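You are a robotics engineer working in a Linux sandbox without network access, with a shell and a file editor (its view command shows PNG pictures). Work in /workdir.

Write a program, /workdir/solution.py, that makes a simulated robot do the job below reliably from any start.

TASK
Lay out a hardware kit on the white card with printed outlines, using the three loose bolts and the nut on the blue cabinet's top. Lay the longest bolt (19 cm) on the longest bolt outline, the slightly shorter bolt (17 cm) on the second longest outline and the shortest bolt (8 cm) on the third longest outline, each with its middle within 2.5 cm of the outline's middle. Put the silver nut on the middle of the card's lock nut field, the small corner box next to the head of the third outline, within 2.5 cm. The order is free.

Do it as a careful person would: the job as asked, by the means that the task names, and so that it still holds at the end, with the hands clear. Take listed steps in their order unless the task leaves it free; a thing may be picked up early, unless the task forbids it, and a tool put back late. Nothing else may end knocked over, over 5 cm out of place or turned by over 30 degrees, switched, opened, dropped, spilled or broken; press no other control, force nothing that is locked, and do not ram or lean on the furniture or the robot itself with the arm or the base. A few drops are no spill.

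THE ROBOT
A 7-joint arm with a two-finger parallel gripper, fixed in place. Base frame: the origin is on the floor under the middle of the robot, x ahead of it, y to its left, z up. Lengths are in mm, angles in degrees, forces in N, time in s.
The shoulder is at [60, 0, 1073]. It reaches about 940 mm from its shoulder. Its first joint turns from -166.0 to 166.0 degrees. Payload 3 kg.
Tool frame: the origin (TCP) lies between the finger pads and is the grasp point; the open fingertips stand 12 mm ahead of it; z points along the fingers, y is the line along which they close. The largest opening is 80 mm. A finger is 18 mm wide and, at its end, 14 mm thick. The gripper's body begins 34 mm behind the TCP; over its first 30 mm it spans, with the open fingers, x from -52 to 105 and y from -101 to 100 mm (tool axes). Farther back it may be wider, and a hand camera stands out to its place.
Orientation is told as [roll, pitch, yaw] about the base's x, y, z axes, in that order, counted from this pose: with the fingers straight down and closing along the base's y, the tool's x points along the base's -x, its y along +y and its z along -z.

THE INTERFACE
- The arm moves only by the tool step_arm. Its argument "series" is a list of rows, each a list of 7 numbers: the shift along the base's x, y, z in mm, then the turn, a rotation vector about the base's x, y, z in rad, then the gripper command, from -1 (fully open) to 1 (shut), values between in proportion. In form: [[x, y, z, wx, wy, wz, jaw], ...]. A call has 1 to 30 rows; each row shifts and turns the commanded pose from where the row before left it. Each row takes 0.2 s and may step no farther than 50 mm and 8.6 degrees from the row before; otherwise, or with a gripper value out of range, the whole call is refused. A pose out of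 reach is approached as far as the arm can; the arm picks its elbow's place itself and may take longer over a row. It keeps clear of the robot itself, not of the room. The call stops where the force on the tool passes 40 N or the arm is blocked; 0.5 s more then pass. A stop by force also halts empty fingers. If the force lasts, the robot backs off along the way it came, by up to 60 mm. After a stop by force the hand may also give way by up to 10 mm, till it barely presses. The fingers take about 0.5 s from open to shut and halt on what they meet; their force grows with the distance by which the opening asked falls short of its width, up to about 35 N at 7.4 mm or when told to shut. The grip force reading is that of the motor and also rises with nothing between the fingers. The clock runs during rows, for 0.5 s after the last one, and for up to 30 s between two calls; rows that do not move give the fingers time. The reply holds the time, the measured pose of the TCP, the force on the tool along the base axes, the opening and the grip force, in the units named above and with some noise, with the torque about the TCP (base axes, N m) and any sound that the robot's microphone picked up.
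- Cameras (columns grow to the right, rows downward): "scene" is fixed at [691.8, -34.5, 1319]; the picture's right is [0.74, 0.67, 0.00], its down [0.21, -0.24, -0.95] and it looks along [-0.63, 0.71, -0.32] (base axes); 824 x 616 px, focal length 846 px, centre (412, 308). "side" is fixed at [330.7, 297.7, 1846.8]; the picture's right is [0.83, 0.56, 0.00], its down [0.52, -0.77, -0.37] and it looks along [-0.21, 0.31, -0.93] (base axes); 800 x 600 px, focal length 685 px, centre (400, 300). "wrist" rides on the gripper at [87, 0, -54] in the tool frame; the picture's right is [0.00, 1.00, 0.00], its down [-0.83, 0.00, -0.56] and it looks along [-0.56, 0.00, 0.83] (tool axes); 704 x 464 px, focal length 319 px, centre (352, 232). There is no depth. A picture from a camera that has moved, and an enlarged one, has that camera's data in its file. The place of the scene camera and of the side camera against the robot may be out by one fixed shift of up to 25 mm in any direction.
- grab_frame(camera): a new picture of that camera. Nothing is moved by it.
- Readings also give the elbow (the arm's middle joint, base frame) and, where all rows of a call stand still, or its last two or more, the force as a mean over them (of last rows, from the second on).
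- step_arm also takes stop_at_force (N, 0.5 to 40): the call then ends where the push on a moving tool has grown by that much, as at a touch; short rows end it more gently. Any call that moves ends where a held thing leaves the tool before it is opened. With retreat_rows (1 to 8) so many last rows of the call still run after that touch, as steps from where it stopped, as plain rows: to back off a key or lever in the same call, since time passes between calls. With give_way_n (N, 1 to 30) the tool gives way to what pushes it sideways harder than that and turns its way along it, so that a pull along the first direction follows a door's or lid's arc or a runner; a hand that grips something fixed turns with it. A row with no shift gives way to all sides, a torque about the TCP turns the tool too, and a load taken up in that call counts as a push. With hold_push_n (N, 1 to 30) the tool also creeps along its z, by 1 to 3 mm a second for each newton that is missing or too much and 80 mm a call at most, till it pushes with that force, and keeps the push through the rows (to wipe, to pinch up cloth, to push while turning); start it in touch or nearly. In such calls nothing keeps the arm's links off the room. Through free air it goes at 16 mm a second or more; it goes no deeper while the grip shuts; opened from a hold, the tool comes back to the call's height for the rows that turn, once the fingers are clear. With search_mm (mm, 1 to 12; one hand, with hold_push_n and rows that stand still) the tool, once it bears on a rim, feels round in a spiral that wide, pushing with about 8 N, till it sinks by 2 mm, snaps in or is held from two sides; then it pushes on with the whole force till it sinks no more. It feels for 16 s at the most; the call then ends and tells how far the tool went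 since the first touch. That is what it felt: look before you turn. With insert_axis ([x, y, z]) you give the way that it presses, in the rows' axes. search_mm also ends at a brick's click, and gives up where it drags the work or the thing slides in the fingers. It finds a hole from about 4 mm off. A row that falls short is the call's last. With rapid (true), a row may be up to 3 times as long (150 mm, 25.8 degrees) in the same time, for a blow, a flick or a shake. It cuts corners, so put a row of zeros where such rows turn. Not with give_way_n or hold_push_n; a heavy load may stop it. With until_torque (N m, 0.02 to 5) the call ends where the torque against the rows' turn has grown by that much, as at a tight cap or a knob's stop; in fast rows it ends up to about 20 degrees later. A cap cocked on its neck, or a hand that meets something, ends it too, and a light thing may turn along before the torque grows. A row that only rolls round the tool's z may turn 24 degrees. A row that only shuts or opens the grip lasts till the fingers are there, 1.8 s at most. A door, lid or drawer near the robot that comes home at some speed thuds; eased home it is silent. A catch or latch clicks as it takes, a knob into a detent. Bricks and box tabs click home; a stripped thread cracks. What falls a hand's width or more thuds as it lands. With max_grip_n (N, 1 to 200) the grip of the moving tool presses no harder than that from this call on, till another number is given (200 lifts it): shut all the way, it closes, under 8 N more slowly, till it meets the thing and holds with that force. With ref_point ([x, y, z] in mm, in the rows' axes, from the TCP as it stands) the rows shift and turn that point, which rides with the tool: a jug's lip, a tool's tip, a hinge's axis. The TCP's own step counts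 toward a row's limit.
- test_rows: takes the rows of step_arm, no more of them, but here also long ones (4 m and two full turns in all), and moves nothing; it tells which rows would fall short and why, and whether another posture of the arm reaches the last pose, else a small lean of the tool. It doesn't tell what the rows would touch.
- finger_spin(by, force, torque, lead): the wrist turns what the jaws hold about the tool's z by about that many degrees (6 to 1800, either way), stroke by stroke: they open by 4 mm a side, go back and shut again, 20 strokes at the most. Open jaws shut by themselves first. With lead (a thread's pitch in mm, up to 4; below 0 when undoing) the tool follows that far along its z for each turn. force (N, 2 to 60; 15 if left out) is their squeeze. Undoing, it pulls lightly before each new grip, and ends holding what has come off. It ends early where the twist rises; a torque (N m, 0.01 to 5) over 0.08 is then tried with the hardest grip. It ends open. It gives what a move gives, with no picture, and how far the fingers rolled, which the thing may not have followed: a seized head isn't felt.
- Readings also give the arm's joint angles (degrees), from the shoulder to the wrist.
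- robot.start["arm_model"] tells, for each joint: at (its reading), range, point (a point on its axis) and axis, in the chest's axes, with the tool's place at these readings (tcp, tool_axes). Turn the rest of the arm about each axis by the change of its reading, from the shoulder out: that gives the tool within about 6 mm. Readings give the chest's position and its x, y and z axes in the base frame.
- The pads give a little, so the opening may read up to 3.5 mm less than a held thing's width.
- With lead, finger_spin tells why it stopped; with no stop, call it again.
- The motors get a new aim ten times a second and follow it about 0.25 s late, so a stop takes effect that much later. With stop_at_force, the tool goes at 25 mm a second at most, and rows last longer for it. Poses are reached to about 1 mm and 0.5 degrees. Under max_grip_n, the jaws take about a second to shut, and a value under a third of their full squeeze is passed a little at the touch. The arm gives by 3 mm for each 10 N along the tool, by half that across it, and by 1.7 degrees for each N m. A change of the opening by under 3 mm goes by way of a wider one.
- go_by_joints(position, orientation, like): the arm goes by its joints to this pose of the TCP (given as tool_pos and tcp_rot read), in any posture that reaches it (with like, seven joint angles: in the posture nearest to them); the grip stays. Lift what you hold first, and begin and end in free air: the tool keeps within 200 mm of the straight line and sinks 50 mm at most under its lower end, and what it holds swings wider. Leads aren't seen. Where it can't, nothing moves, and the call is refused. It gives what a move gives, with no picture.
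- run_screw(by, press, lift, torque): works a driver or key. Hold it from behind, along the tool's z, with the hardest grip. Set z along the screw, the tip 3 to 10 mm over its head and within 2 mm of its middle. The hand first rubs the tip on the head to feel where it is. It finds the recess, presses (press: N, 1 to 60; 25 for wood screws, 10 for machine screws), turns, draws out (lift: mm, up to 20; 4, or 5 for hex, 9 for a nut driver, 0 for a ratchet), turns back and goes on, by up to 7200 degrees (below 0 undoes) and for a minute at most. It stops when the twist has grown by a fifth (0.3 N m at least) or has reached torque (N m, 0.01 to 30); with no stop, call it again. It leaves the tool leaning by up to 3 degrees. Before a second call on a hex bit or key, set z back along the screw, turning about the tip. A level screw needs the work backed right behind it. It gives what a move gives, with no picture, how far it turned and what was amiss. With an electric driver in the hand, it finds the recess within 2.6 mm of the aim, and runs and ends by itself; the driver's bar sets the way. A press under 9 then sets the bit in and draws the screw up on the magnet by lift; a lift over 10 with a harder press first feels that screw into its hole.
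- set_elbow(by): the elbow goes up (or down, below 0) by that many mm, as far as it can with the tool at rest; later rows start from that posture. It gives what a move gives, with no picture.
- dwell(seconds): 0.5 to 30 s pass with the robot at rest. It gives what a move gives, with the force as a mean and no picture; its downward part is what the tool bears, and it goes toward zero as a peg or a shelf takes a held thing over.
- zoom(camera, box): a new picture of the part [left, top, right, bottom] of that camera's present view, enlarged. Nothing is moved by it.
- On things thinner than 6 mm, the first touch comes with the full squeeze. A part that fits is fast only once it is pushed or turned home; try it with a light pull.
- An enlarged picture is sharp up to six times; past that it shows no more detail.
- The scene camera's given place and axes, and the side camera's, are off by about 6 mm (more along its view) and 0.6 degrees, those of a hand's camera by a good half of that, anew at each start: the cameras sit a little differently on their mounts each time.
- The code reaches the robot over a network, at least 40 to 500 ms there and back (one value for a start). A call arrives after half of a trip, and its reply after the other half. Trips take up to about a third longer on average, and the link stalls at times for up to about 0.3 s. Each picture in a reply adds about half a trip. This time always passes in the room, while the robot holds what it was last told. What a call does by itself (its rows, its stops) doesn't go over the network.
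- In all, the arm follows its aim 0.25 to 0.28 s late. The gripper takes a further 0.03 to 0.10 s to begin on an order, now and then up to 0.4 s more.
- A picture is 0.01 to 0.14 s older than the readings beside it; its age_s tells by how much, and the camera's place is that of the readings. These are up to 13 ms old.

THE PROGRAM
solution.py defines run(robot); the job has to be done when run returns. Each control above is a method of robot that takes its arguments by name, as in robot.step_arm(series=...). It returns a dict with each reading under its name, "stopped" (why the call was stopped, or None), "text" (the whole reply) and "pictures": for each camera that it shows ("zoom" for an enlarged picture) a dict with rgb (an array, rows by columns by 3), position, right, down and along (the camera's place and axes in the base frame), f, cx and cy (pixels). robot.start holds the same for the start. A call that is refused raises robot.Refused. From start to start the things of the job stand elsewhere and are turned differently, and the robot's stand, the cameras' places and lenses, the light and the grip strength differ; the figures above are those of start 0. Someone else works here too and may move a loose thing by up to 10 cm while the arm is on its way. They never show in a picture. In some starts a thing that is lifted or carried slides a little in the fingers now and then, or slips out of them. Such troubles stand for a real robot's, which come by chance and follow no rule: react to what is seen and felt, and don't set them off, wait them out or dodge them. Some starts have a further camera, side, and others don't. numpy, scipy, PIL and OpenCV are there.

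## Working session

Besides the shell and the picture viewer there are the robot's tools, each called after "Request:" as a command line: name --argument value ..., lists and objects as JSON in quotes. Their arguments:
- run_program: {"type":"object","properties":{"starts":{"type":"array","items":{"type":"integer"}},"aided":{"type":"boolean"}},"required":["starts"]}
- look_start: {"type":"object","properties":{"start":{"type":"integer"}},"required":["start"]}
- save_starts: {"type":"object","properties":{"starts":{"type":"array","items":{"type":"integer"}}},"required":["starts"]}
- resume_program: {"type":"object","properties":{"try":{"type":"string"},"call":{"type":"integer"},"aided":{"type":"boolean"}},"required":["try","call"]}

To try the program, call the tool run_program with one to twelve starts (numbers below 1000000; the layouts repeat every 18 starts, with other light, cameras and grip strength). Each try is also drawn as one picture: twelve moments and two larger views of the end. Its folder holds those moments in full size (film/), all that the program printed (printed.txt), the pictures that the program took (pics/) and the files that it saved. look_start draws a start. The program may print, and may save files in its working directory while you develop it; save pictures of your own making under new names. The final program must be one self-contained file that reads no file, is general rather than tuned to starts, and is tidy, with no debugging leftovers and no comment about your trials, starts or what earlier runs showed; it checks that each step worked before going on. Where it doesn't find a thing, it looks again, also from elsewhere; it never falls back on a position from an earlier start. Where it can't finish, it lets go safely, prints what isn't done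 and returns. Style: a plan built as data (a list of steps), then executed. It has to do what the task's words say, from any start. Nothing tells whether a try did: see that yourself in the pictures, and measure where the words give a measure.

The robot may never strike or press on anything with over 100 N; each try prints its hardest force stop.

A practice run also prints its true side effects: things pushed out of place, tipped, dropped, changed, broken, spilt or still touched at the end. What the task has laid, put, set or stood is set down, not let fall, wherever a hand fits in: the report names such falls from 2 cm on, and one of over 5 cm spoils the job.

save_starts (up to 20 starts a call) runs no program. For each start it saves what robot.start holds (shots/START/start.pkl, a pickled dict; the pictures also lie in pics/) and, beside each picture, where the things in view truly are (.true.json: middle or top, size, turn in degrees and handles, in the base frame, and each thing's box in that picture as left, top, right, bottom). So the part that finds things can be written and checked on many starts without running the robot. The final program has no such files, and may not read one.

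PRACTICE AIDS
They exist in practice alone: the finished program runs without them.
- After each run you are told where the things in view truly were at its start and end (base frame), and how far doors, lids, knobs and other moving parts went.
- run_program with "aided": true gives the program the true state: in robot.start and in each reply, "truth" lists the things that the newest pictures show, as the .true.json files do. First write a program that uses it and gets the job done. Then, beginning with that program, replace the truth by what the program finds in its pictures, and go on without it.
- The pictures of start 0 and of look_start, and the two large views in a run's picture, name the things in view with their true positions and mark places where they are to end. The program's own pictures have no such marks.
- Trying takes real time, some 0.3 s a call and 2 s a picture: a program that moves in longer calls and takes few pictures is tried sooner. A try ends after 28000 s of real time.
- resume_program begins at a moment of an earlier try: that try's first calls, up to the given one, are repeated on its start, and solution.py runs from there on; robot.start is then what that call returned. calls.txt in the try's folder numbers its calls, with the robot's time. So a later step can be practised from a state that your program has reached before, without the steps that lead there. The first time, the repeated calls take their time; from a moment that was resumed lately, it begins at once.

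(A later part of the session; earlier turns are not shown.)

View /workdir/runs/018_start22/film.png

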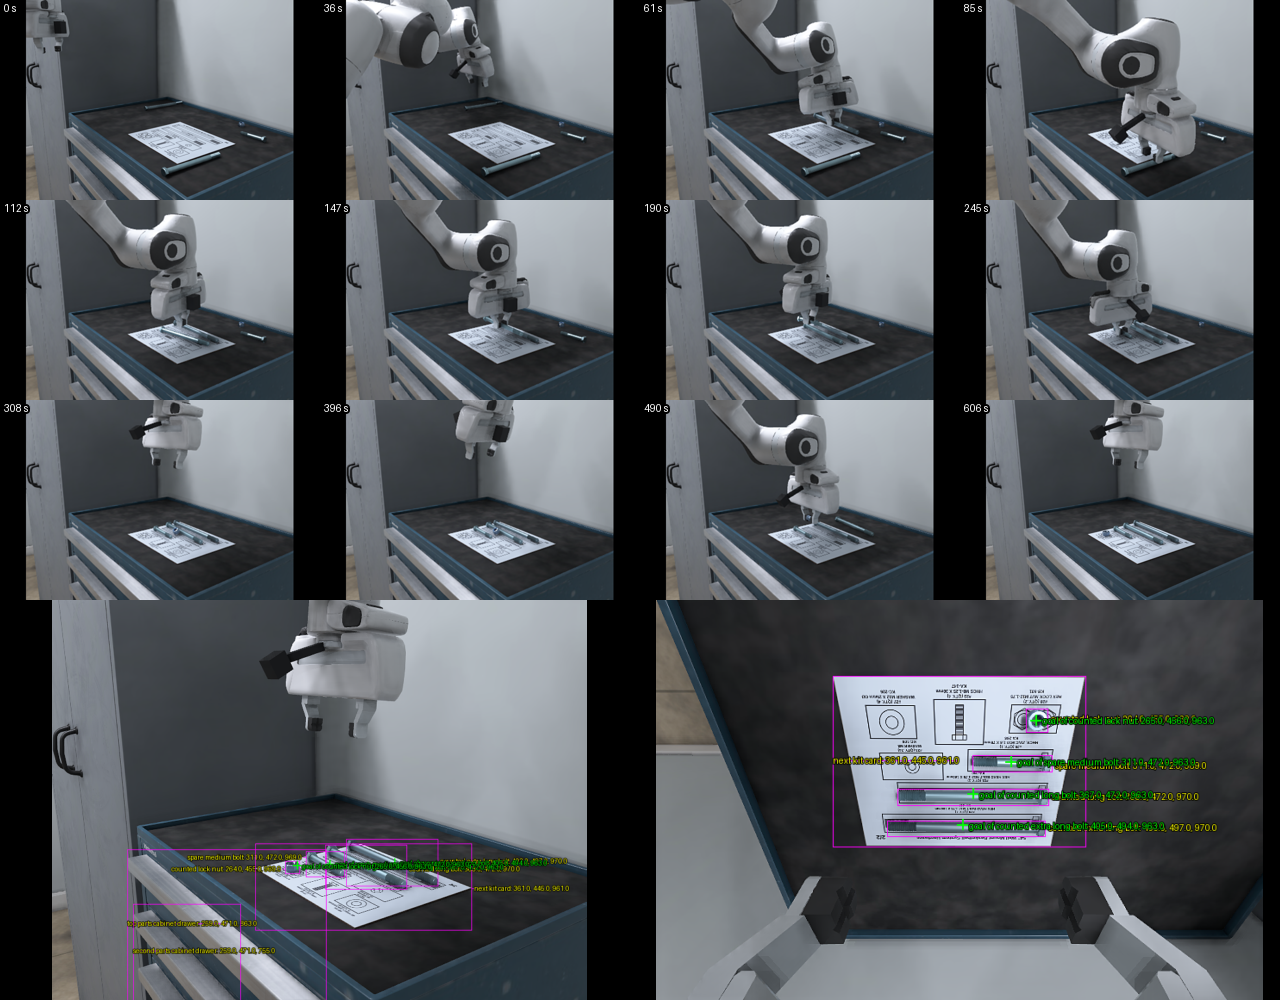

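```bash
cd /workdir && wc -l src/*.py && cat build.sh && cat src/00_head.py src/10_geometry.py src/20_card.py
```

```text
   98 src/00_head.py
  118 src/10_geometry.py
  204 src/20_card.py
  286 src/30_parts.py
  203 src/40_plan.py
  116 src/50_arm.py
  370 src/60_job.py
 1395 total
#!/bin/bash
cd /workdir; cat src/*.py > core.py; if [ -n "$1" ]; then cat core.py $1 > solution.py; else cp core.py solution.py; fi; python3 -c "import solution"
"""Lay three bolts and a lock nut on their printed outlines on the kit card.

The cabinet's top, the card and the parts are found in the hand camera's pictures.
Lengths are in mm, angles in degrees, forces in N; places are in the robot's base frame.
"""
from contextlib import suppress
from dataclasses import dataclass, replace
from functools import cache, cached_property
from itertools import product

import cv2
import numpy as np
from scipy import ndimage
from scipy.optimize import least_squares, minimize
from scipy.spatial.transform import Rotation


@dataclass(frozen=True)
class Part:
    name: str
    length: float       # overall; the nut's width across its flats
    shank: float        # diameter; the nut's width across its flats
    head: float         # width across the corners
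    height: float       # of its top when it lies flat
    field: tuple        # middle of its outline on the card

    @property
    def is_bolt(self):
        return self.length > 2 * self.head

    @property
    def across(self):
        """Its greatest width where the fingers take it."""
        return self.shank if self.is_bolt else self.head


LONGEST = Part("longest bolt", 188, 12, 21, 18, (-4.2, 65.4))
SECOND = Part("second longest bolt", 168, 12, 21, 18, (-15.4, 23.6))
SHORTEST = Part("shortest bolt", 81, 10, 18, 16, (-55.3, -16.4))
NUT = Part("lock nut", 19, 19, 22, 12, (-76.2, -61.2))
PARTS = (LONGEST, SECOND, SHORTEST, NUT)
HEAD_LENGTH = 7.5

# The card, from its middle: x along the text, y to the title. The printed heads lie towards -x.
CARD_HALF = np.array([119.0, 100.0])
CARD_THICKNESS = 3.0
CARD_TINT = 0.03        # how much greener and bluer than the mat it is, in log ratios
PRINT_BOXES = [(-101, 52, 93, 79), (-101, 10, 70, 37), (-101, -29, -10, -4), (-101, -76, -52, -47),
               (18, -25, 86, 7), (-26, -80, 25, -35), (45, -75, 94, -41),
               (-91, 59, 90, 71), (-92, 18, 69, 30), (-90, -22, -14, -12),
               (-98, 55, -91, 76), (-100, 13, -92, 34), (-96, -26, -90, -8), (-8, -45, 8, -40)]
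PRINT_THREADS = [(62, 59, 90, 71), (40, 18, 69, 30), (-40, -22, -14, -12), (-4, -75, 4, -45)]
PRINT_TEXTS = [(-85, 53, 87), (93, 104, 86.5), (-19, 5, 49), (-43, 29, 44.5), (-15, 0, 39.5),
               (-33, -10, 7.5), (-57, 14, 3), (-29, -14, -2), (-67, -43, -32), (-84, -26, -36.5),
               (-62, -48, -41.5), (40, 66, -28), (40, 65, -32.5), (45, 60, -37), (-87, -63, -78),
               (-99, -50, -82.5), (-82, -68, -87), (-12, 12, -82.5), (-23, 23, -87), (-7, 7, -92),
               (57, 81, -77), (43, 95, -81.5), (62, 76, -86)]
PRINT_RINGS = [(-88, -61, 10), (-88, -61, 6), (-65, -61, 10), (-65, -61, 6),
               (52, -9, 8), (52, -9, 4), (69, -57, 12), (69, -57, 6)]

# The cabinet's top, from its middle: x to its back, y to its left.
TOP_HALF = np.array([228.3, 339.5])
RIM_WIDTH, RIM_HEIGHT = 8.0, 10.0
WALL_X = 233.0          # the wall behind it
CUPBOARD_Y = 420.0      # the side of the tall cupboard next to it

# Seeing.
PLAN_HEIGHT = 8.0       # over the mat, of the level on which pictures are searched for parts
MIN_FILL = 0.4          # least mean evidence in a part's outline
MIN_PRINT_MATCH = 0.33  # least correlation with the card's print
MIN_EDGE_MATCH = 0.55   # least share of the card's edge that has to show

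# The robot. The hand's points are in the tool frame.
SHOULDER = np.array([60.0, 0.0, 1073.0])
WRIST_RANGE = (240.0, 703.0)        # of the wrist's distance from the shoulder
EASY_TWIST = (-105.0, 195.0)        # of the hand's yaw against the arm's bearing; beyond it the elbow swings out
UPRIGHT = (565.0, 150.0)            # the hand's reach and height from the shoulder with the upper arm upright
FULL_OPENING = 80.0
FINGER_WIDTH, FINGER_THICKNESS, FINGER_REACH = 18.0, 14.0, 12.2
FINGER_BLINDS = (((-2.5, 16), (-11, 13.5)), ((3, 30), (-45, -8)))   # spans outwards from the pad and along z
HAND = np.array([*product((-20, 20), np.linspace(-92, 92, 9), [-34]),              # body
                 *product((-22, 22), (-100.5, 104), [-44]), *product((-32, 32), (-100.5, 104), [-125]),
                 *product([-52], (-15, 15), (-44, -85)),                            # box on its back
                 *product([91], (-13, 0, 13), [-37]), *product([105], (-13, 13), [-58]),   # camera
                 *product([70], (-13, 13), [-51]), *product([84], (-13, 13), [-72]),
                 *product([88], [-45], (-128, -178)), *product([45], [-88], (-128, -178)),  # wrist
                 *product((-58, 58), [0], (-128, -290)), *product([0], (-58, 58), (-128, -290))], float)
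STILL = [0.0] * 6

# Handling.
HOVER = 45.0            # distance from which the hand takes its last look at a part
CARRY = 38.0            # height at which a part is carried: just clear of the others and of the rim
MIN_ROOM = 5.0          # least distance of the hand from the wall and the cupboard
FINGER_ROOM = 40.0      # what an open finger needs beside a part's axis
MIN_BITE = 2.2          # least depth of the fingertips past a part's axis
LETTING_GO = 8.0        # how much wider than a part the fingers open to let it go
ON_TARGET = 10.0        # a part farther than this from its outline's middle is laid again
TOLERANCE = 25.0        # what the task allows


# ---------------------------------------------------------------- geometry

def heading(angle):
    return np.array([np.cos(np.radians(angle)), np.sin(np.radians(angle))])


def bearing(vector):
    return float(np.degrees(np.arctan2(vector[1], vector[0])))


def wrapped(angle):
    return (angle + 180.0) % 360.0 - 180.0


def at_height(xy, z):
    xy = np.asarray(xy, float)
    return np.concatenate([xy, np.broadcast_to(z, xy.shape[:-1])[..., None]], axis=-1)


@dataclass(frozen=True, eq=False)
class Frame:
    """A level frame: its origin, the bearing of its x axis and its height."""
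    xy: np.ndarray
    angle: float
    z: float

    @property
    def axes(self):
        return np.array([heading(self.angle), heading(self.angle + 90)])

    def world(self, local):
        return self.xy + np.asarray(local, float) @ self.axes

    def local(self, world):
        return (np.asarray(world, float)[..., :2] - self.xy) @ self.axes.T


@dataclass(frozen=True, eq=False)
class View:
    """A picture with its camera. The rows of axes are its right, down and along."""
    rgb: np.ndarray
    position: np.ndarray
    axes: np.ndarray
    f: float
    centre: np.ndarray
    blinds: tuple = ()      # corners of the convex bodies, such as the fingers, that hide the scene

    @staticmethod
    def of(picture):
        return View(np.asarray(picture["rgb"], np.float32), np.array(picture["position"], float),
                    np.array([picture[key] for key in ("right", "down", "along")], float),
                    picture["f"], np.array([picture["cx"], picture["cy"]]) - 0.5)

    @cached_property
    def clear(self):
        mask = np.ones(self.rgb.shape[:2], np.float32)
        for corners in self.blinds:
            outline = np.clip(self.pixels(corners), -2e4, 2e4).astype(np.int32)
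            cv2.fillConvexPoly(mask, cv2.convexHull(outline), 0)
        return mask

    @cached_property
    def whiteness(self):
        return self.rgb.min(axis=2)

    @cached_property
    def blueness(self):
        red, _, blue = cv2.split(blurred(self.rgb, 0.7))
        return (blue - red) / (blue + red + 20)

    def remounted(self, mount):
        """The view with its camera shifted (mount[:3]) and turned (mount[3:]) in its own axes."""
        turn = Rotation.from_rotvec(mount[3:], degrees=True).as_matrix()
        return replace(self, position=self.position + mount[:3] @ self.axes, axes=turn.T @ self.axes)

    def pixels(self, points):
        seen = (points - self.position) @ self.axes.T
        return self.centre + self.f * seen[..., :2] / np.maximum(seen[..., 2:], 1e-3)

    def on_level(self, pixels, z):
        rays = at_height((pixels - self.centre) / self.f, 1.0) @ self.axes
        return self.position[:2] + rays[..., :2] * (z - self.position[2]) / rays[..., 2:]

    def sample(self, image, points):
        """The image's values at a 2-d array of points, and which of the points are in sight."""
        where = np.clip(self.pixels(points), -1e4, 1e4).astype(np.float32)
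        values = cv2.remap(image, where, None, cv2.INTER_LINEAR, borderMode=cv2.BORDER_REPLICATE)
        return values, cv2.remap(self.clear, where, None, cv2.INTER_LINEAR) > 0.99

    def from_above(self, image, frame, half, step):
        """The image as a plan of the frame's level: columns along its x, rows along its y."""
        return self.sample(image, at_height(frame.world(grid(half, step)), frame.z))


def grid(half, step):
    counts = (np.asarray(half) / step).astype(int)
    return np.stack(np.meshgrid(*[np.arange(-n, n + 1) * step for n in counts]), axis=-1)


def box_distance(points, half):
    """Distance of points from the edge of a centred box; below zero inside it."""
    beyond = np.abs(points) - half
    return np.maximum(beyond[..., 0], beyond[..., 1])


def blurred(image, sigma):
    return cv2.GaussianBlur(image.astype(np.float32), (0, 0), sigma)


def correlate(image, kernel):
    return cv2.filter2D(image.astype(np.float32), -1, kernel.astype(np.float32),
                        borderType=cv2.BORDER_CONSTANT)


def disc(diameter):
    return cv2.getStructuringElement(cv2.MORPH_ELLIPSE, (diameter, diameter))


# ---------------------------------------------------------------- the card and the cabinet's top

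@cache
def printed_ink():
    """How much ink the card bears, from 0 to 1, as a plan with one pixel to the mm."""
    points = grid(CARD_HALF, 1.0)

    def from_box(x0, y0, x1, y1):
        return box_distance(points - [(x0 + x1) / 2, (y0 + y1) / 2], [(x1 - x0) / 2, (y1 - y0) / 2])
    lines = [np.abs(from_box(*box)) for box in PRINT_BOXES]
    lines += [np.abs(np.linalg.norm(points - [x, y], axis=-1) - r) for x, y, r in PRINT_RINGS]
    lines += [np.maximum(from_box(*box), 0) for box in PRINT_THREADS]
    lines += [np.maximum(from_box(x0, y, x1, y), 0) for x0, x1, y in PRINT_TEXTS]
    return np.exp(-np.min(lines, axis=0) ** 2 / 2).astype(np.float32)


def fine_lines(plan):
    """How much darker than its close surroundings each pixel of a plan is."""
    paper = cv2.morphologyEx(plan, cv2.MORPH_CLOSE, disc(7))
    return np.sqrt(blurred((paper - plan) / (paper + 60), 1.5) + 0.01) - 0.1


@cache
def printed_lines():
    return fine_lines(200 - 150 * printed_ink())[6:-6, 6:-6]


def print_match(view, card):
    """Correlation of the picture with the print that a card lying there would show."""
    plan, seen = view.from_above(view.whiteness, card, CARD_HALF - 6, 1.0)
    seen = ndimage.minimum_filter(seen, 7)
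    if seen.mean() < 0.15:
        return 0.0
    shown, printed = (lines[seen] - lines[seen].mean() for lines in (fine_lines(plan), printed_lines()))
    return float(shown @ printed / (np.linalg.norm(shown) * np.linalg.norm(printed) + 1e-9))


def edge_match(view, card):
    """Share of the card's edge in sight at which the picture is much whiter inside than outside."""
    round_it = heading(np.arange(0, 360, 3)).T
    round_it /= np.abs(round_it).max(axis=1, keepdims=True)
    points = card.world(round_it[:, None] * (CARD_HALF + [[-4], [4]]))
    values, seen = view.sample(view.whiteness, at_height(points, card.z))
    inside, outside = values[seen.all(axis=1)].T
    return (inside > 1.3 * outside).sum() / max(len(inside), 20)


def spot_card(view):
    """The card in any picture that shows all of it; its height follows from its size."""
    white = blurred(view.whiteness, 0.7)
    best, best_match = None, 0.15
    for level in range(60, 250, 20):
        contours, _ = cv2.findContours((white > level).astype(np.uint8), cv2.RETR_LIST, cv2.CHAIN_APPROX_NONE)
        for contour in contours:
            if cv2.contourArea(contour) < 2000:
                continue
            patch = cv2.drawContours(np.zeros(white.shape, np.uint8), [contour], 0, 1, -1)
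            patch = cv2.morphologyEx(patch, cv2.MORPH_OPEN, disc(11))
            if patch.sum() < 2000:
                continue
            hull = cv2.convexHull(cv2.findNonZero(patch))[:, 0].astype(float)
            outline = view.on_level(hull, view.position[2] - 500).astype(np.float32)
            middle, sides, angle = cv2.minAreaRect(outline)
            ratio = max(sides) / max(min(sides), 1)
            if abs(ratio - CARD_HALF[0] / CARD_HALF[1]) > 0.15 or cv2.contourArea(outline) < 0.85 * np.prod(sides):
                continue
            scale = np.sqrt(4 * CARD_HALF.prod() / np.prod(sides))
            xy = view.position[:2] + scale * (np.array(middle) - view.position[:2])
            for turn in (0, 180):
                card = Frame(xy, angle + turn + 90 * (sides[1] > sides[0]), view.position[2] - 500 * scale)
                match = print_match(view, card)
                if match > best_match:
                    best, best_match = card, match
    return best


def scan_for_card(view, card):
    """The place within 15 cm and 40 degrees of the card's last one at which its print fits best."""
    half, reach = CARD_HALF - 6, 150
    best, best_score = card, 0.0
    kernel = printed_lines()[::2, ::2] - printed_lines().mean()
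    for turn in np.arange(-40, 41, 2.0):
        turned = replace(card, angle=card.angle + turn)
        plan, seen = view.from_above(view.whiteness, turned, half + reach, 1.0)
        lines = (fine_lines(plan) * ndimage.minimum_filter(seen, 7))[::2, ::2]
        _, score, _, corner = cv2.minMaxLoc(cv2.matchTemplate(lines, kernel, cv2.TM_CCORR))
        if score > best_score:
            best, best_score = replace(turned, xy=turned.world(2 * np.array(corner) - reach)), score
    return best


def follow_card(view, card):
    """The card, moved or not, in a view that may show only a part of it; None if it isn't in sight."""
    if view.from_above(view.whiteness, card, CARD_HALF, 5.0)[1].mean() < 0.25:
        return None
    for find in (lambda: card, lambda: spot_card(view), lambda: scan_for_card(view, card)):
        guess = find()
        if guess is None:
            continue

        def placed(q):
            return Frame(guess.xy + q[:2], guess.angle + q[2] / 2, card.z)

        fit = minimize(lambda q: -print_match(view, placed(q)), np.zeros(3), method="Nelder-Mead",
                       options=dict(initial_simplex=2 * np.eye(4, 3), xatol=0.2, fatol=0.01))
        if -fit.fun > MIN_PRINT_MATCH and edge_match(view, placed(fit.x)) > MIN_EDGE_MATCH:
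            return placed(fit.x)
    return None


def edge_pixels(view, image, frame, half, side, reach, contrast, falling=True):
    """Pixels along one side (an outward unit vector) of a box where the image steps outwards."""
    side = np.array(side, float)
    along = side[::-1]
    offsets = np.arange(-reach, reach + 0.1, 0.25)
    stations = np.linspace(-0.92, 0.92, 50)[:, None] * along * half + side * half
    points = at_height(frame.world(stations[:, None] + offsets[:, None] * side), frame.z)
    profile, seen = view.sample(image, points)
    step = ndimage.gaussian_filter1d(profile, 4, axis=1, order=1) * (-10 if falling else 10)
    rows, peak = np.arange(len(step)), step.argmax(axis=1)
    good = seen.all(axis=1) & (step[rows, peak] > contrast) & (peak > 0) & (peak < len(offsets) - 1)
    return view.pixels(points[rows, peak][good])


SIDES = ((1, 0), (-1, 0), (0, 1), (0, -1))


def card_edges(view, card, reach):
    white = view.whiteness
    return [edge_pixels(view, white, card, CARD_HALF, side, reach, 25) for side in SIDES]


def edge_errors(view, edges, frame, half):
    return np.concatenate([frame.local(view.on_level(pixels, frame.z)) @ side - half @ np.abs(side)
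                           for pixels, side in zip(edges, SIDES)])


def calibrate(views, cards):
    """The hand camera's mounting error and the card, from several views of the card lying still.

    Also gives the worst view's median misfit.
    """
    edges = [card_edges(view, card, 8) for view, card in zip(views, cards)]

    def misfits(q):
        card = Frame(q[6:8], q[8], q[9])
        return [edge_errors(view.remounted(q[:6]), found, card, CARD_HALF + q[10])
                for view, found in zip(views, edges)]

    def residuals(q):
        return np.concatenate([*misfits(q), q[:3] / 8, q[3:6] / 0.8, q[10:] * 2])

    first = cards[0]
    q = least_squares(residuals, [0] * 6 + [*first.xy, first.angle, first.z, 0], loss="soft_l1", f_scale=0.3).x
    worst = max(np.median(np.abs(errors)) if len(errors) else np.inf for errors in misfits(q))
    return q[:6], Frame(q[6:8], q[8], q[9]), worst


def spot_top(views, card):
    """The cabinet's top: a blue rim of the known size round a dark mat, with the card inside it."""
    step, half = 5.0, np.array([700.0, 700.0])
    level = Frame(card.xy, bearing(card.xy), card.z - CARD_THICKNESS + RIM_HEIGHT)
    blue, dark = 0.0, 0.0
    for view in views:
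        plan, seen = view.from_above(blurred(view.blueness, 1.0), level, half, step)
        blue = blue + np.clip(plan - ndimage.grey_opening(plan, 9), 0, 0.2) / 0.2 * seen
        plan, seen = view.from_above(view.whiteness, level, half, step)
        dark = dark + np.where(plan < 110, 1.0, -1.0) * seen
    cells = grid([430, 430], step)
    best, best_score = None, 0.15
    for turn in np.arange(-75, 75.1, 1.5):
        turned = Frame(np.zeros(2), turn, 0.0)
        distance = box_distance(turned.local(cells), TOP_HALF)
        rim = np.exp(-((distance + RIM_WIDTH / 2) / 6) ** 2)
        mat = (distance < -20) & (distance > -60)
        score = (correlate(blue, rim / rim.sum()) + 0.3 * correlate(dark, mat / mat.sum())) / len(views)
        score[box_distance(turned.local(grid(half, step)), TOP_HALF - 80) > 0] = 0
        peak = np.unravel_index(score.argmax(), score.shape)
        if score[peak] > best_score:
            best_score = score[peak]
            best = Frame(level.world(grid(half, step)[peak]), level.angle + turn, card.z - CARD_THICKNESS)
    return best


def fit_top(views, top):
    """The top, fitted to that edge of each rim's upper face which is turned away from the camera."""
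    rim = replace(top, z=top.z + RIM_HEIGHT)
    found = []
    for view in views:
        blue = view.blueness
        for side in SIDES:
            outer = rim.local(view.position) @ side < TOP_HALF @ np.abs(side)
            half = TOP_HALF if outer else TOP_HALF - RIM_WIDTH
            pixels = edge_pixels(view, blue, rim, half, side, 10, 0.04, falling=outer)
            found.append((view.on_level(pixels, rim.z), np.array(side), half @ np.abs(side)))

    def residuals(q):
        frame = Frame(q[:2], q[2], rim.z)
        return np.concatenate([frame.local(points) @ side - edge for points, side, edge in found])

    q = least_squares(residuals, [*top.xy, top.angle], loss="cauchy").x
    return Frame(q[:2], q[2], top.z), int((np.abs(residuals(q)) < 2.5).sum())
```

```bash
cd /workdir && cat src/30_parts.py src/40_plan.py
```

```text
# ---------------------------------------------------------------- the parts

@dataclass(frozen=True, eq=False)
class Lying:
    """A part at rest: its middle, and the bearing from its tip to its head."""
    part: Part
    xy: np.ndarray
    angle: float = 0.0

    def along(self, offset):
        return self.xy + np.multiply.outer(offset, heading(self.angle))

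    @property
    def axis(self):
        return self.along(np.linspace(-0.5, 0.5, 30) * (self.part.length - self.part.shank))

    def distance(self, points):
        """Level distance from points to its outline."""
        local = Frame(self.xy, self.angle, 0.0).local(points)
        part = self.part
        if not part.is_bolt:
            return np.linalg.norm(local, axis=-1) - part.head / 2
        head = box_distance(local - [(part.length - HEAD_LENGTH) / 2, 0], [HEAD_LENGTH / 2, part.head / 2])
        return np.minimum(head, box_distance(local, [part.length / 2, part.shank / 2]))


@dataclass(frozen=True, eq=False)
class Scene:
    """The cabinet's top at the mat's level, the card at its own, and the parts where last seen."""
    top: Frame
    card: Frame
    parts: dict

    @cached_property
    def cells(self):
        """Where the pixels of a plan of the top lie."""
        return self.top.world(grid(TOP_HALF, 1.0))

    def on_card(self, points, margin=0.0):
        return box_distance(self.card.local(points), CARD_HALF) < margin

    def ground(self, points, margin=0.0):
        return np.where(self.on_card(points, margin), self.card.z, self.top.z)

    def axis_height(self, lying, offset=0.0):
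        """Height of a part's axis at an offset from its middle: a bolt rests on its head and its tip."""
        part = lying.part
        if not part.is_bolt:
            return float(self.ground(lying.xy)) + part.height / 2
        tip, head = self.ground(lying.along(np.array([-0.47, 0.47]) * part.length))
        ends = [tip + part.shank / 2, head + part.height / 2]
        at = np.interp([0.0, offset], [-part.length / 2, part.length / 2], ends)
        return at[1] + max(0.0, self.ground(lying.xy) + part.shank / 2 - at[0])

    def heights(self, points, margin):
        """Height of the highest thing within a margin of each point."""
        heights = self.ground(points, margin)
        on_rim = box_distance(self.top.local(points), TOP_HALF) > -RIM_WIDTH - margin
        heights = np.where(on_rim, self.top.z + RIM_HEIGHT, heights)
        for part, lying in self.parts.items():
            crown = self.axis_height(lying, part.length / 2) + part.height / 2
            heights = np.where(lying.distance(points) < margin, np.maximum(heights, crown), heights)
        return heights

    def has_room_for(self, lying):
        """Whether a part could lie there without touching the rim or another part."""
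        return self.without(lying.part).heights(lying.axis, lying.part.across / 2 + 1).max() <= self.card.z

    def neighbour(self, lying):
        """The nearest other part, if it leaves too little room for a finger beside this place."""
        gaps = {part: other.distance(lying.axis).min() for part, other in self.without(lying.part).parts.items()}
        return min((part for part in gaps if gaps[part] < FINGER_ROOM), key=gaps.get, default=None)

    def goal(self, part):
        return Lying(part, self.card.world(part.field), self.card.angle + 180)

    def with_part(self, lying):
        return replace(self, parts={**self.parts, lying.part: lying})

    def without(self, part):
        return replace(self, parts={p: lying for p, lying in self.parts.items() if p != part})


@dataclass(frozen=True, eq=False)
class Evidence:
    """A view as a plan of the top, one pixel to the mm: 1 where it shows a bolt or the nut, -1 where not."""
    camera: np.ndarray
    seen: np.ndarray
    bolt: np.ndarray
    nut: np.ndarray

    def of(self, part):
        return self.bolt if part.is_bolt else self.nut


def weigh(view, scene):
    """Bolts are greener and the nut is bluer than the grey mat and card; bolts also have thin highlights."""
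    top = scene.top
    rgb, seen = view.from_above(blurred(view.rgb, 0.7), replace(top, z=top.z + PLAN_HEIGHT), TOP_HALF, 1.0)
    cells = grid(TOP_HALF, 1.0)
    slopes = (cells - top.local(view.position)) / (view.position[2] - top.z - PLAN_HEIGHT)
    seen &= np.linalg.norm(slopes, axis=-1) < 1.6
    within_rim = np.maximum(*(box_distance(cells + slopes * drop, TOP_HALF)
                              for drop in (PLAN_HEIGHT, PLAN_HEIGHT - RIM_HEIGHT))) < -RIM_WIDTH - 2
    on_card = scene.on_card(top.world(cells + slopes * (PLAN_HEIGHT - CARD_THICKNESS)))

    light = np.log(blurred(rgb, 0.6) + 8)
    tints = np.diff(light, axis=2) - CARD_TINT * on_card[..., None]
    neutral = seen & within_rim & (rgb[..., 1] < 245)
    if neutral.sum() > 500:
        tints -= np.median(tints[neutral], axis=0)
    green, blue = np.moveaxis(tints, -1, 0)
    bluer = blue - 0.4 * green
    unlined = cv2.morphologyEx(np.ascontiguousarray(light[..., 1]), cv2.MORPH_CLOSE, disc(5))
    shine = np.minimum(light[..., 1], unlined) - cv2.morphologyEx(unlined, cv2.MORPH_OPEN, disc(17))

    bolt = np.maximum((green - 0.07 + 0.02 * on_card) / 0.03, np.where(within_rim, (shine - 0.55) / 0.15, -1))
    bolt = np.minimum(bolt, np.where(within_rim, (0.045 - bluer) / 0.015, (0.27 - green - blue) / 0.04))
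    nut = np.minimum((blue - 0.06 + 0.02 * on_card) / 0.03, (bluer - np.where(within_rim, 0.015, 0.06)) / 0.02)
    bolt, nut = (np.where(on_card, cv2.morphologyEx(plan, cv2.MORPH_CLOSE, disc(9)), plan) for plan in (bolt, nut))
    most = np.where(box_distance(cells, TOP_HALF) < -RIM_WIDTH, 1, -1)
    return Evidence(view.position, seen, np.clip(bolt, -1, most), np.clip(nut, -1, most))


def silhouette(lying, points, slopes):
    """Distance from the part's outline of rays through points at its axis's level, with these slopes."""
    part, frame = lying.part, Frame(lying.xy, lying.angle, 0.0)
    local, slopes = frame.local(points), slopes @ frame.axes.T
    if not part.is_bolt:
        rise = (local * slopes).sum(axis=1) / ((slopes ** 2).sum(axis=1) + 1e-9)
        rise = np.clip(rise, -part.height / 2, part.height / 4)
        return np.linalg.norm(local - slopes * rise[:, None], axis=1) - (part.shank + part.head) / 4
    stretch = 1 + slopes[:, 1] ** 2
    across = np.abs(local[:, 1]) / np.sqrt(stretch)
    along = local[:, 0] - slopes[:, 0] * slopes[:, 1] * local[:, 1] / stretch

    def cylinder(middle, length, radius):
        chord = np.sqrt(np.maximum(radius ** 2 - across ** 2, 0) / stretch)
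        return np.maximum(across - radius, np.abs(along - middle) - length / 2 - np.abs(slopes[:, 0]) * chord)

    return np.minimum(cylinder(0, part.length, part.shank / 2),
                      cylinder((part.length - HEAD_LENGTH) / 2, HEAD_LENGTH, (part.height + part.head) / 4))


@dataclass(frozen=True, eq=False)
class Match:
    lying: Lying
    score: float        # evidence inside its outline, in square mm
    fill: float         # mean evidence in what is seen of its outline
    seen: float         # share of it in sight
    lead: float = np.inf    # of its score over any other way to name the bolts in sight

    @property
    def sure(self):
        return self.seen > 0.95 and self.lead > 50


def misplacement(lying, goal):
    """Distance of a part's middle from its goal or, if more, of a bolt's ends from the goal's axis."""
    askew = abs(np.sin(np.radians(lying.angle - goal.angle))) * lying.part.length / 2 * lying.part.is_bolt
    return max(float(np.linalg.norm(lying.xy - goal.xy)), askew)


def share_seen(lying, evidence, scene):
    """Share in sight of a part's outline with a margin round it."""
    near = lying.distance(scene.cells[::2, ::2]) < 9
    return np.any([item.seen[::2, ::2][near] for item in evidence], axis=0).sum() / max(near.sum(), 1)


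def fit_part(guess, evidence, scene, slide, others=()):
    """The part's place near a guess at which its outline best covers the evidence.

    What the other bolts account for counts neither for it nor against it.
    """
    part, frame = guess.part, Frame(guess.xy, guess.angle, 0.0)
    patch = box_distance(frame.local(scene.cells), [part.length / 2 + slide + 16, 24]) < 0
    cells, seen = scene.cells[patch], [item.seen[patch] for item in evidence]
    sightings = np.sum(seen, axis=0)
    if sightings.sum() == 0:
        return Match(guess, 0.0, 0.0, 0.0)
    level = scene.top.z + PLAN_HEIGHT
    slopes = np.concatenate([(cells[mask] - item.camera[:2]) / (item.camera[2] - level)
                             for item, mask in zip(evidence, seen)])
    points = np.concatenate([cells[mask] for mask in seen]) - slopes * (scene.axis_height(guess) - level)
    values = np.concatenate([item.of(part)[patch][mask] for item, mask in zip(evidence, seen)])
    shares = np.concatenate([1.0 / sightings[mask] for mask in seen])
    for other in others:
        shares[(other.distance(points) < 2) & (values > 0)] = 0

    def placed(q):
        return Lying(part, frame.world(q[:2]), guess.angle + np.degrees(q[2] / part.length) * part.is_bolt)

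    def cover(q):
        return np.clip(0.5 - silhouette(placed(q), points, slopes) / 2, 0, 1) * shares

    def cost(q):
        return 0.05 * (q @ q) - cover(q) @ values

    first = min((np.array([shift, 0.0, 0.0]) for shift in np.arange(-slide, slide + 1, 4)), key=cost)
    simplex = np.vstack([first, first + 2.5 * np.eye(3)])
    q = minimize(cost, first, method="Nelder-Mead", options=dict(initial_simplex=simplex, xatol=0.15, fatol=1)).x
    lying, covered = placed(q), cover(q)
    score = float(covered @ values)
    return Match(lying, score, score / (covered.sum() + 1), share_seen(lying, evidence, scene))


def follow_part(lying, evidence, scene):
    """The match for a part that still lies at its last place; None if it is gone.

    A bolt with an end out of sight keeps its place lengthwise.
    """
    match = fit_part(lying, evidence, scene, 48 * lying.part.is_bolt)
    found = match.lying
    if match.fill < MIN_FILL or misplacement(found, lying) > 12:
        return None
    if lying.part.is_bolt and match.seen < 0.95:
        found = replace(found, xy=found.along((lying.xy - found.xy) @ heading(found.angle)))
    return replace(match, lying=found, lead=0.0)


def mean_plan(evidence, part):
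    return sum(item.of(part) * item.seen for item in evidence) / np.maximum(sum(1.0 * item.seen for item in evidence), 1)


def find_rods(plan, top):
    """Each straight run of bolt pixels in a plan of the top, as a headless bolt of that length."""
    plan, cells = blurred(plan, 1.0)[::2, ::2], grid(TOP_HALF, 1.0)[::2, ::2]
    angles, offsets = np.arange(0, 180, 6.0), np.arange(-200, 201, 2.0)
    bars = [box_distance(Frame(np.zeros(2), angle, 0.0).local(grid([32, 32], 2.0)), [29, 4]) < 0 for angle in angles]
    strip, middle = np.stack(np.meshgrid(offsets, [-3, 0, 3]), axis=-1), len(offsets) // 2
    rods = []
    while len(rods) < 4:
        responses = np.array([correlate(plan, bar / bar.sum()) for bar in bars])
        if responses.max() < 0.3:
            break
        direction, *peak = np.unravel_index(responses.argmax(), responses.shape)
        runs = []
        for turn, shift in product(np.arange(-8, 8.1, 1), (-3, 0, 3)):
            angle = angles[direction] + turn
            line = Frame(cells[tuple(peak)] + shift * heading(angle + 90), angle, 0.0)
            index = np.moveaxis((line.world(strip) - cells[0, 0])[..., ::-1] / 2, -1, 0)
            total = np.cumsum(ndimage.map_coordinates(plan, index, order=1, cval=-1).mean(axis=0) - 0.02)
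            first, last = total[:middle].argmin(), middle + total[middle:].argmax()
            runs.append((total[last] - total[first], line, offsets[first], offsets[last]))
        _, line, first, last = max(runs, key=lambda run: run[0])
        rod = Lying(replace(LONGEST, length=last - first, head=LONGEST.shank),
                    top.world(line.world([(first + last) / 2 + 1, 0])), top.angle + line.angle)
        plan[rod.distance(top.world(cells)) < 5] = -0.3
        rods.append(rod)
    return rods


def find_bolts(evidence, scene):
    """Names the rods in sight so that the bolts' outlines cover the most evidence."""
    rods = find_rods(mean_plan(evidence, LONGEST), scene.top)
    bolts = [part for part in PARTS if part.is_bolt]
    fits = {}
    for (index, rod), part in product(enumerate(rods), bolts):
        slide = 6 + abs(rod.part.length - part.length) / 2
        others = [other for other in rods if other is not rod]
        match = max((fit_part(Lying(part, rod.xy, rod.angle + turn), evidence, scene, slide, others)
                     for turn in (0, 180)), key=lambda match: match.score)
        if match.fill > MIN_FILL and match.score > 250:
            fits[part, index] = match
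    namings = []
    for choice in product([None, *range(len(rods))], repeat=len(bolts)):
        pairs = {(part, index) for part, index in zip(bolts, choice) if index is not None}
        if pairs <= fits.keys() and len({index for _, index in pairs}) == len(pairs):
            namings.append((sum(fits[pair].score for pair in pairs), pairs))
    best, pairs = max(namings, key=lambda naming: naming[0])
    return {pair[0]: replace(fits[pair], lead=best - max(total for total, other in namings if pair not in other))
            for pair in pairs}


def find_nut(evidence, scene):
    spots = correlate(np.maximum(mean_plan(evidence, NUT), -0.3), disc(21))
    peak = np.unravel_index(spots.argmax(), spots.shape)
    match = fit_part(Lying(NUT, scene.cells[peak]), evidence, scene, 0)
    return {NUT: match} if match.fill > MIN_FILL and match.score > 80 else {}


def find_parts(evidence, scene):
    """A match for each part that the views show, wholly or in part."""
    return {**find_bolts(evidence, scene), **find_nut(evidence, scene)}


# ---------------------------------------------------------------- planning the hand's poses

@dataclass(frozen=True, eq=False)
class Pose:
    """A pose of the TCP. Pitch below zero leans the hand to its camera's side; yaw doesn't wrap."""
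    position: np.ndarray
    yaw: float
    pitch: float = 0.0
    roll: float = 0.0

    @cached_property
    def rotation(self):
        turn = Rotation.from_euler("xyz", [self.roll, self.pitch, self.yaw], degrees=True)
        return turn.as_matrix() @ np.diag([-1.0, 1.0, -1.0])

    @property
    def numbers(self):
        return np.array([*self.position, self.yaw, self.pitch, self.roll])

    def points(self, in_tool):
        return self.position + np.asarray(in_tool, float) @ self.rotation.T

    def at(self, z):
        return replace(self, position=at_height(self.position[:2], z))

    def shifted(self, by):
        return replace(self, position=self.position + by)

    def backed_off(self, distance):
        return self.shifted(-distance * self.rotation[:, 2])

    @property
    def twist(self):
        return self.yaw - bearing(self.position - SHOULDER)

    @cached_property
    def wrist(self):
        """The wrist's middle: behind the hand, and off its axis towards the shoulder."""
        axis, flange = self.rotation[:, 2], self.points([0, 0, -207])
        inwards = SHOULDER - flange - axis * ((SHOULDER - flange) @ axis)
        return flange + 88 * inwards / np.linalg.norm(inwards)

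    @property
    def stretch(self):
        return np.linalg.norm(self.wrist - SHOULDER)

    @property
    def reachable(self):
        return WRIST_RANGE[0] < self.stretch < WRIST_RANGE[1]

    def room(self, top):
        """Distance of the hand and the wrist from the wall and the cupboard."""
        farthest = np.maximum(top.local(self.points(HAND)).max(axis=0), top.local(self.wrist) + 105)
        return float(([WALL_X, CUPBOARD_Y] - farthest).min())


def unwound(yaw, xy):
    """The yaw, plus whole turns, that lies nearest to the middle of the wrist's range at a place."""
    middle = bearing(xy - SHOULDER[:2]) + np.mean(EASY_TWIST)
    return middle + wrapped(yaw - middle)


def fingertips(opening):
    across = opening / 2 + np.linspace(0, FINGER_THICKNESS, 3)
    return np.array(list(product(np.linspace(-0.5, 0.5, 3) * FINGER_WIDTH, [*across, *-across], [FINGER_REACH])))


def headroom(pose, in_tool, scene, margin):
    """How far these points of the hand stand over the things under them."""
    points = pose.points(in_tool)
    return float((points[:, 2] - scene.heights(points[:, :2], margin)).min())


def awkwardness(pose, scene):
    """A cost for a pose near the walls or the arm's limits; infinite where the hand doesn't fit."""
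    room = pose.room(scene.top)
    if not pose.reachable or room < MIN_ROOM or headroom(pose, HAND, scene, 8) < 4:
        return np.inf
    overtwist = abs(pose.twist - np.clip(pose.twist, *EASY_TWIST))
    return 0.6 * max(0, 16 - room) + 0.2 * max(0, pose.stretch - 685) + 0.2 * overtwist


@dataclass(frozen=True, eq=False)
class Grasp:
    lying: Lying
    pose: Pose
    opening: float
    bite: float         # depth of the fingertips past the part's axis


def release_pose(grasp, goal, scene):
    """The cost and the pose at which the grasped part would rest at the goal."""
    lying, part = grasp.lying, grasp.lying.part
    if not scene.has_room_for(goal):
        return np.inf, None
    turns = [goal.angle - lying.angle] if part.is_bolt else np.arange(0, 360, 15.0)
    rise = scene.axis_height(goal) - scene.axis_height(lying)
    others = scene.without(part)
    options = [(np.inf, None)]
    for turn in turns:
        xy = Frame(goal.xy, turn, 0.0).world(grasp.pose.position[:2] - lying.xy)
        pose = replace(grasp.pose, position=at_height(xy, grasp.pose.position[2] + rise),
                       yaw=unwound(grasp.pose.yaw + turn, xy))
        if headroom(pose, fingertips(part.across + LETTING_GO), others, 1.5) > -CARD_THICKNESS - 2:
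            options.append((awkwardness(pose, others) + 0.01 * abs(pose.yaw - grasp.pose.yaw), pose))
    return min(options, key=lambda option: option[0])


def grip_poses(lying, scene, rolls):
    """Each pose with the fingertips at a part's axis, with a cost for its lean and its lack of balance."""
    part = lying.part
    if part.is_bolt:
        yaws, balance = lying.angle + np.array([0, 180]), 0.035 * part.length
        offsets = np.array([0, 8, -8, 16, -16, 24, -24, 35, -35]) * np.sqrt(part.length / SHORTEST.length)
        offsets = offsets[np.abs(balance + offsets) < part.length / 2 - 12]
    else:
        yaws, balance, offsets = scene.top.angle + np.arange(0, 360, 15), 0.0, [0.0]
    for offset in offsets:
        grip = at_height(lying.along(balance + offset), scene.axis_height(lying, balance + offset))
        imbalance = 0.15 * abs(offset) + max(0, abs(offset) - 40)
        for yaw, pitch, roll in product(yaws, (0, -8, -15, -22, 8, 15), rolls):
            pose = Pose(grip, unwound(yaw, grip[:2]), pitch, roll)
            yield imbalance + 0.2 * abs(pitch) + 0.4 * abs(roll) + 0.004 * abs(pose.twist), pose


def plan_grasp(lying, scene, rolls=(0, 3, -3, 6, -6, 9, -9), plays=(7.0, 4.5)):
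    """The best grasp with which the part can also be laid on its outline; None if there is none."""
    part, others, bare = lying.part, scene.without(lying.part), replace(scene, parts={})
    best, best_cost = None, np.inf
    for least_cost, pose in sorted(grip_poses(lying, scene, rolls), key=lambda option: option[0]):
        if least_cost > best_cost:
            break
        at_axis = pose.backed_off(FINGER_REACH)
        if not at_axis.reachable or at_axis.room(scene.top) < MIN_ROOM:
            continue
        for play in plays:
            opening = part.across + 2 * play
            gap = headroom(at_axis.backed_off(-4), fingertips(opening), others, 3)
            bite = 4 + (gap - 0.5) / -at_axis.rotation[2, 2]
            grasp = Grasp(lying, at_axis.backed_off(-bite), opening, bite)
            cost = least_cost + 2 * max(0, 5 - bite) + max(plays) - play
            if bite > MIN_BITE and cost < best_cost:
                cost += awkwardness(grasp.pose, scene) + release_pose(grasp, scene.goal(part), bare)[0]
                if cost < best_cost:
                    best, best_cost = grasp, cost
    return best


@dataclass(frozen=True, eq=False)
class Nudge:
    """A push with the side of the fingertips that brings a part out from the rim or the walls."""
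    pose: Pose
    opening: float
    shift: np.ndarray


def pusher_poses(lying, direction, opening, scene):
    """Each way to stand the fingertips behind a part, on the rim if need be, with its cost."""
    part, others = lying.part, scene.without(lying.part)
    radius, axis = part.across / 2, scene.axis_height(lying)
    for side, lean in product((1, -1), (0, 8, 15, 22)):
        yaw = unwound(direction + (180 if side > 0 else 0), lying.xy)
        gap = 3.5 + 8 * np.tan(np.radians(lean))
        edge = Pose(at_height(lying.xy - (radius + gap) * heading(direction), axis), yaw, -side * lean)
        pose = replace(edge, position=edge.points([-side * FINGER_WIDTH / 2, 0, -FINGER_REACH]))
        rise = max(0.5 - headroom(pose, fingertips(opening), others, 1), scene.card.z + 1.5 - axis)
        if rise < 0.62 * part.shank / 2:
            pose = pose.shifted([0, 0, rise])
            yield awkwardness(pose, scene) + 0.1 * lean + max(0, rise), pose, gap


def plan_nudge(lying, scene):
    """The shortest push after which the part can be grasped; None if there is none."""
    part = lying.part
    directions = lying.angle + np.array([90, -90]) if part.is_bolt else scene.top.angle + np.arange(0, 360, 45)
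    opening = 20.0 if part.is_bolt else 0.0
    pushers = {direction: min(pusher_poses(lying, direction, opening, scene), default=(np.inf,),
                              key=lambda option: option[0]) for direction in directions}
    open_ways = sorted((d for d in directions if np.isfinite(pushers[d][0])), key=lambda d: pushers[d][0])
    for distance in range(10, 90, 5):
        for direction in list(open_ways):
            moved = replace(lying, xy=lying.xy + distance * heading(direction))
            if not scene.has_room_for(moved):
                open_ways.remove(direction)
            elif plan_grasp(moved, scene.with_part(moved), rolls=[0], plays=[7.0]):
                _, pose, gap = pushers[direction]
                return Nudge(pose, opening, at_height((gap + distance + 3) * heading(direction), 0.0))
    return None


def pulled_in(pose, top):
    """The pose, shifted to where the hand and a bolt in it can turn all round."""
    xy = top.world(np.minimum(top.local(pose.position), [WALL_X - 150, CUPBOARD_Y - 150])) - SHOULDER[:2]
    xy *= np.clip(np.linalg.norm(xy), 370, 680) / np.linalg.norm(xy)
    return replace(pose, position=at_height(SHOULDER[:2] + xy, pose.position[2]))


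def viewpoint(xy, yaw, height, top):
    """A pose from which the hand's camera looks steeply down on a place."""
    xy = xy - (0.5 * height - 70) * heading(yaw)
    return pulled_in(Pose(at_height(xy, top.z + height), unwound(yaw, xy), 6.0), top)
```

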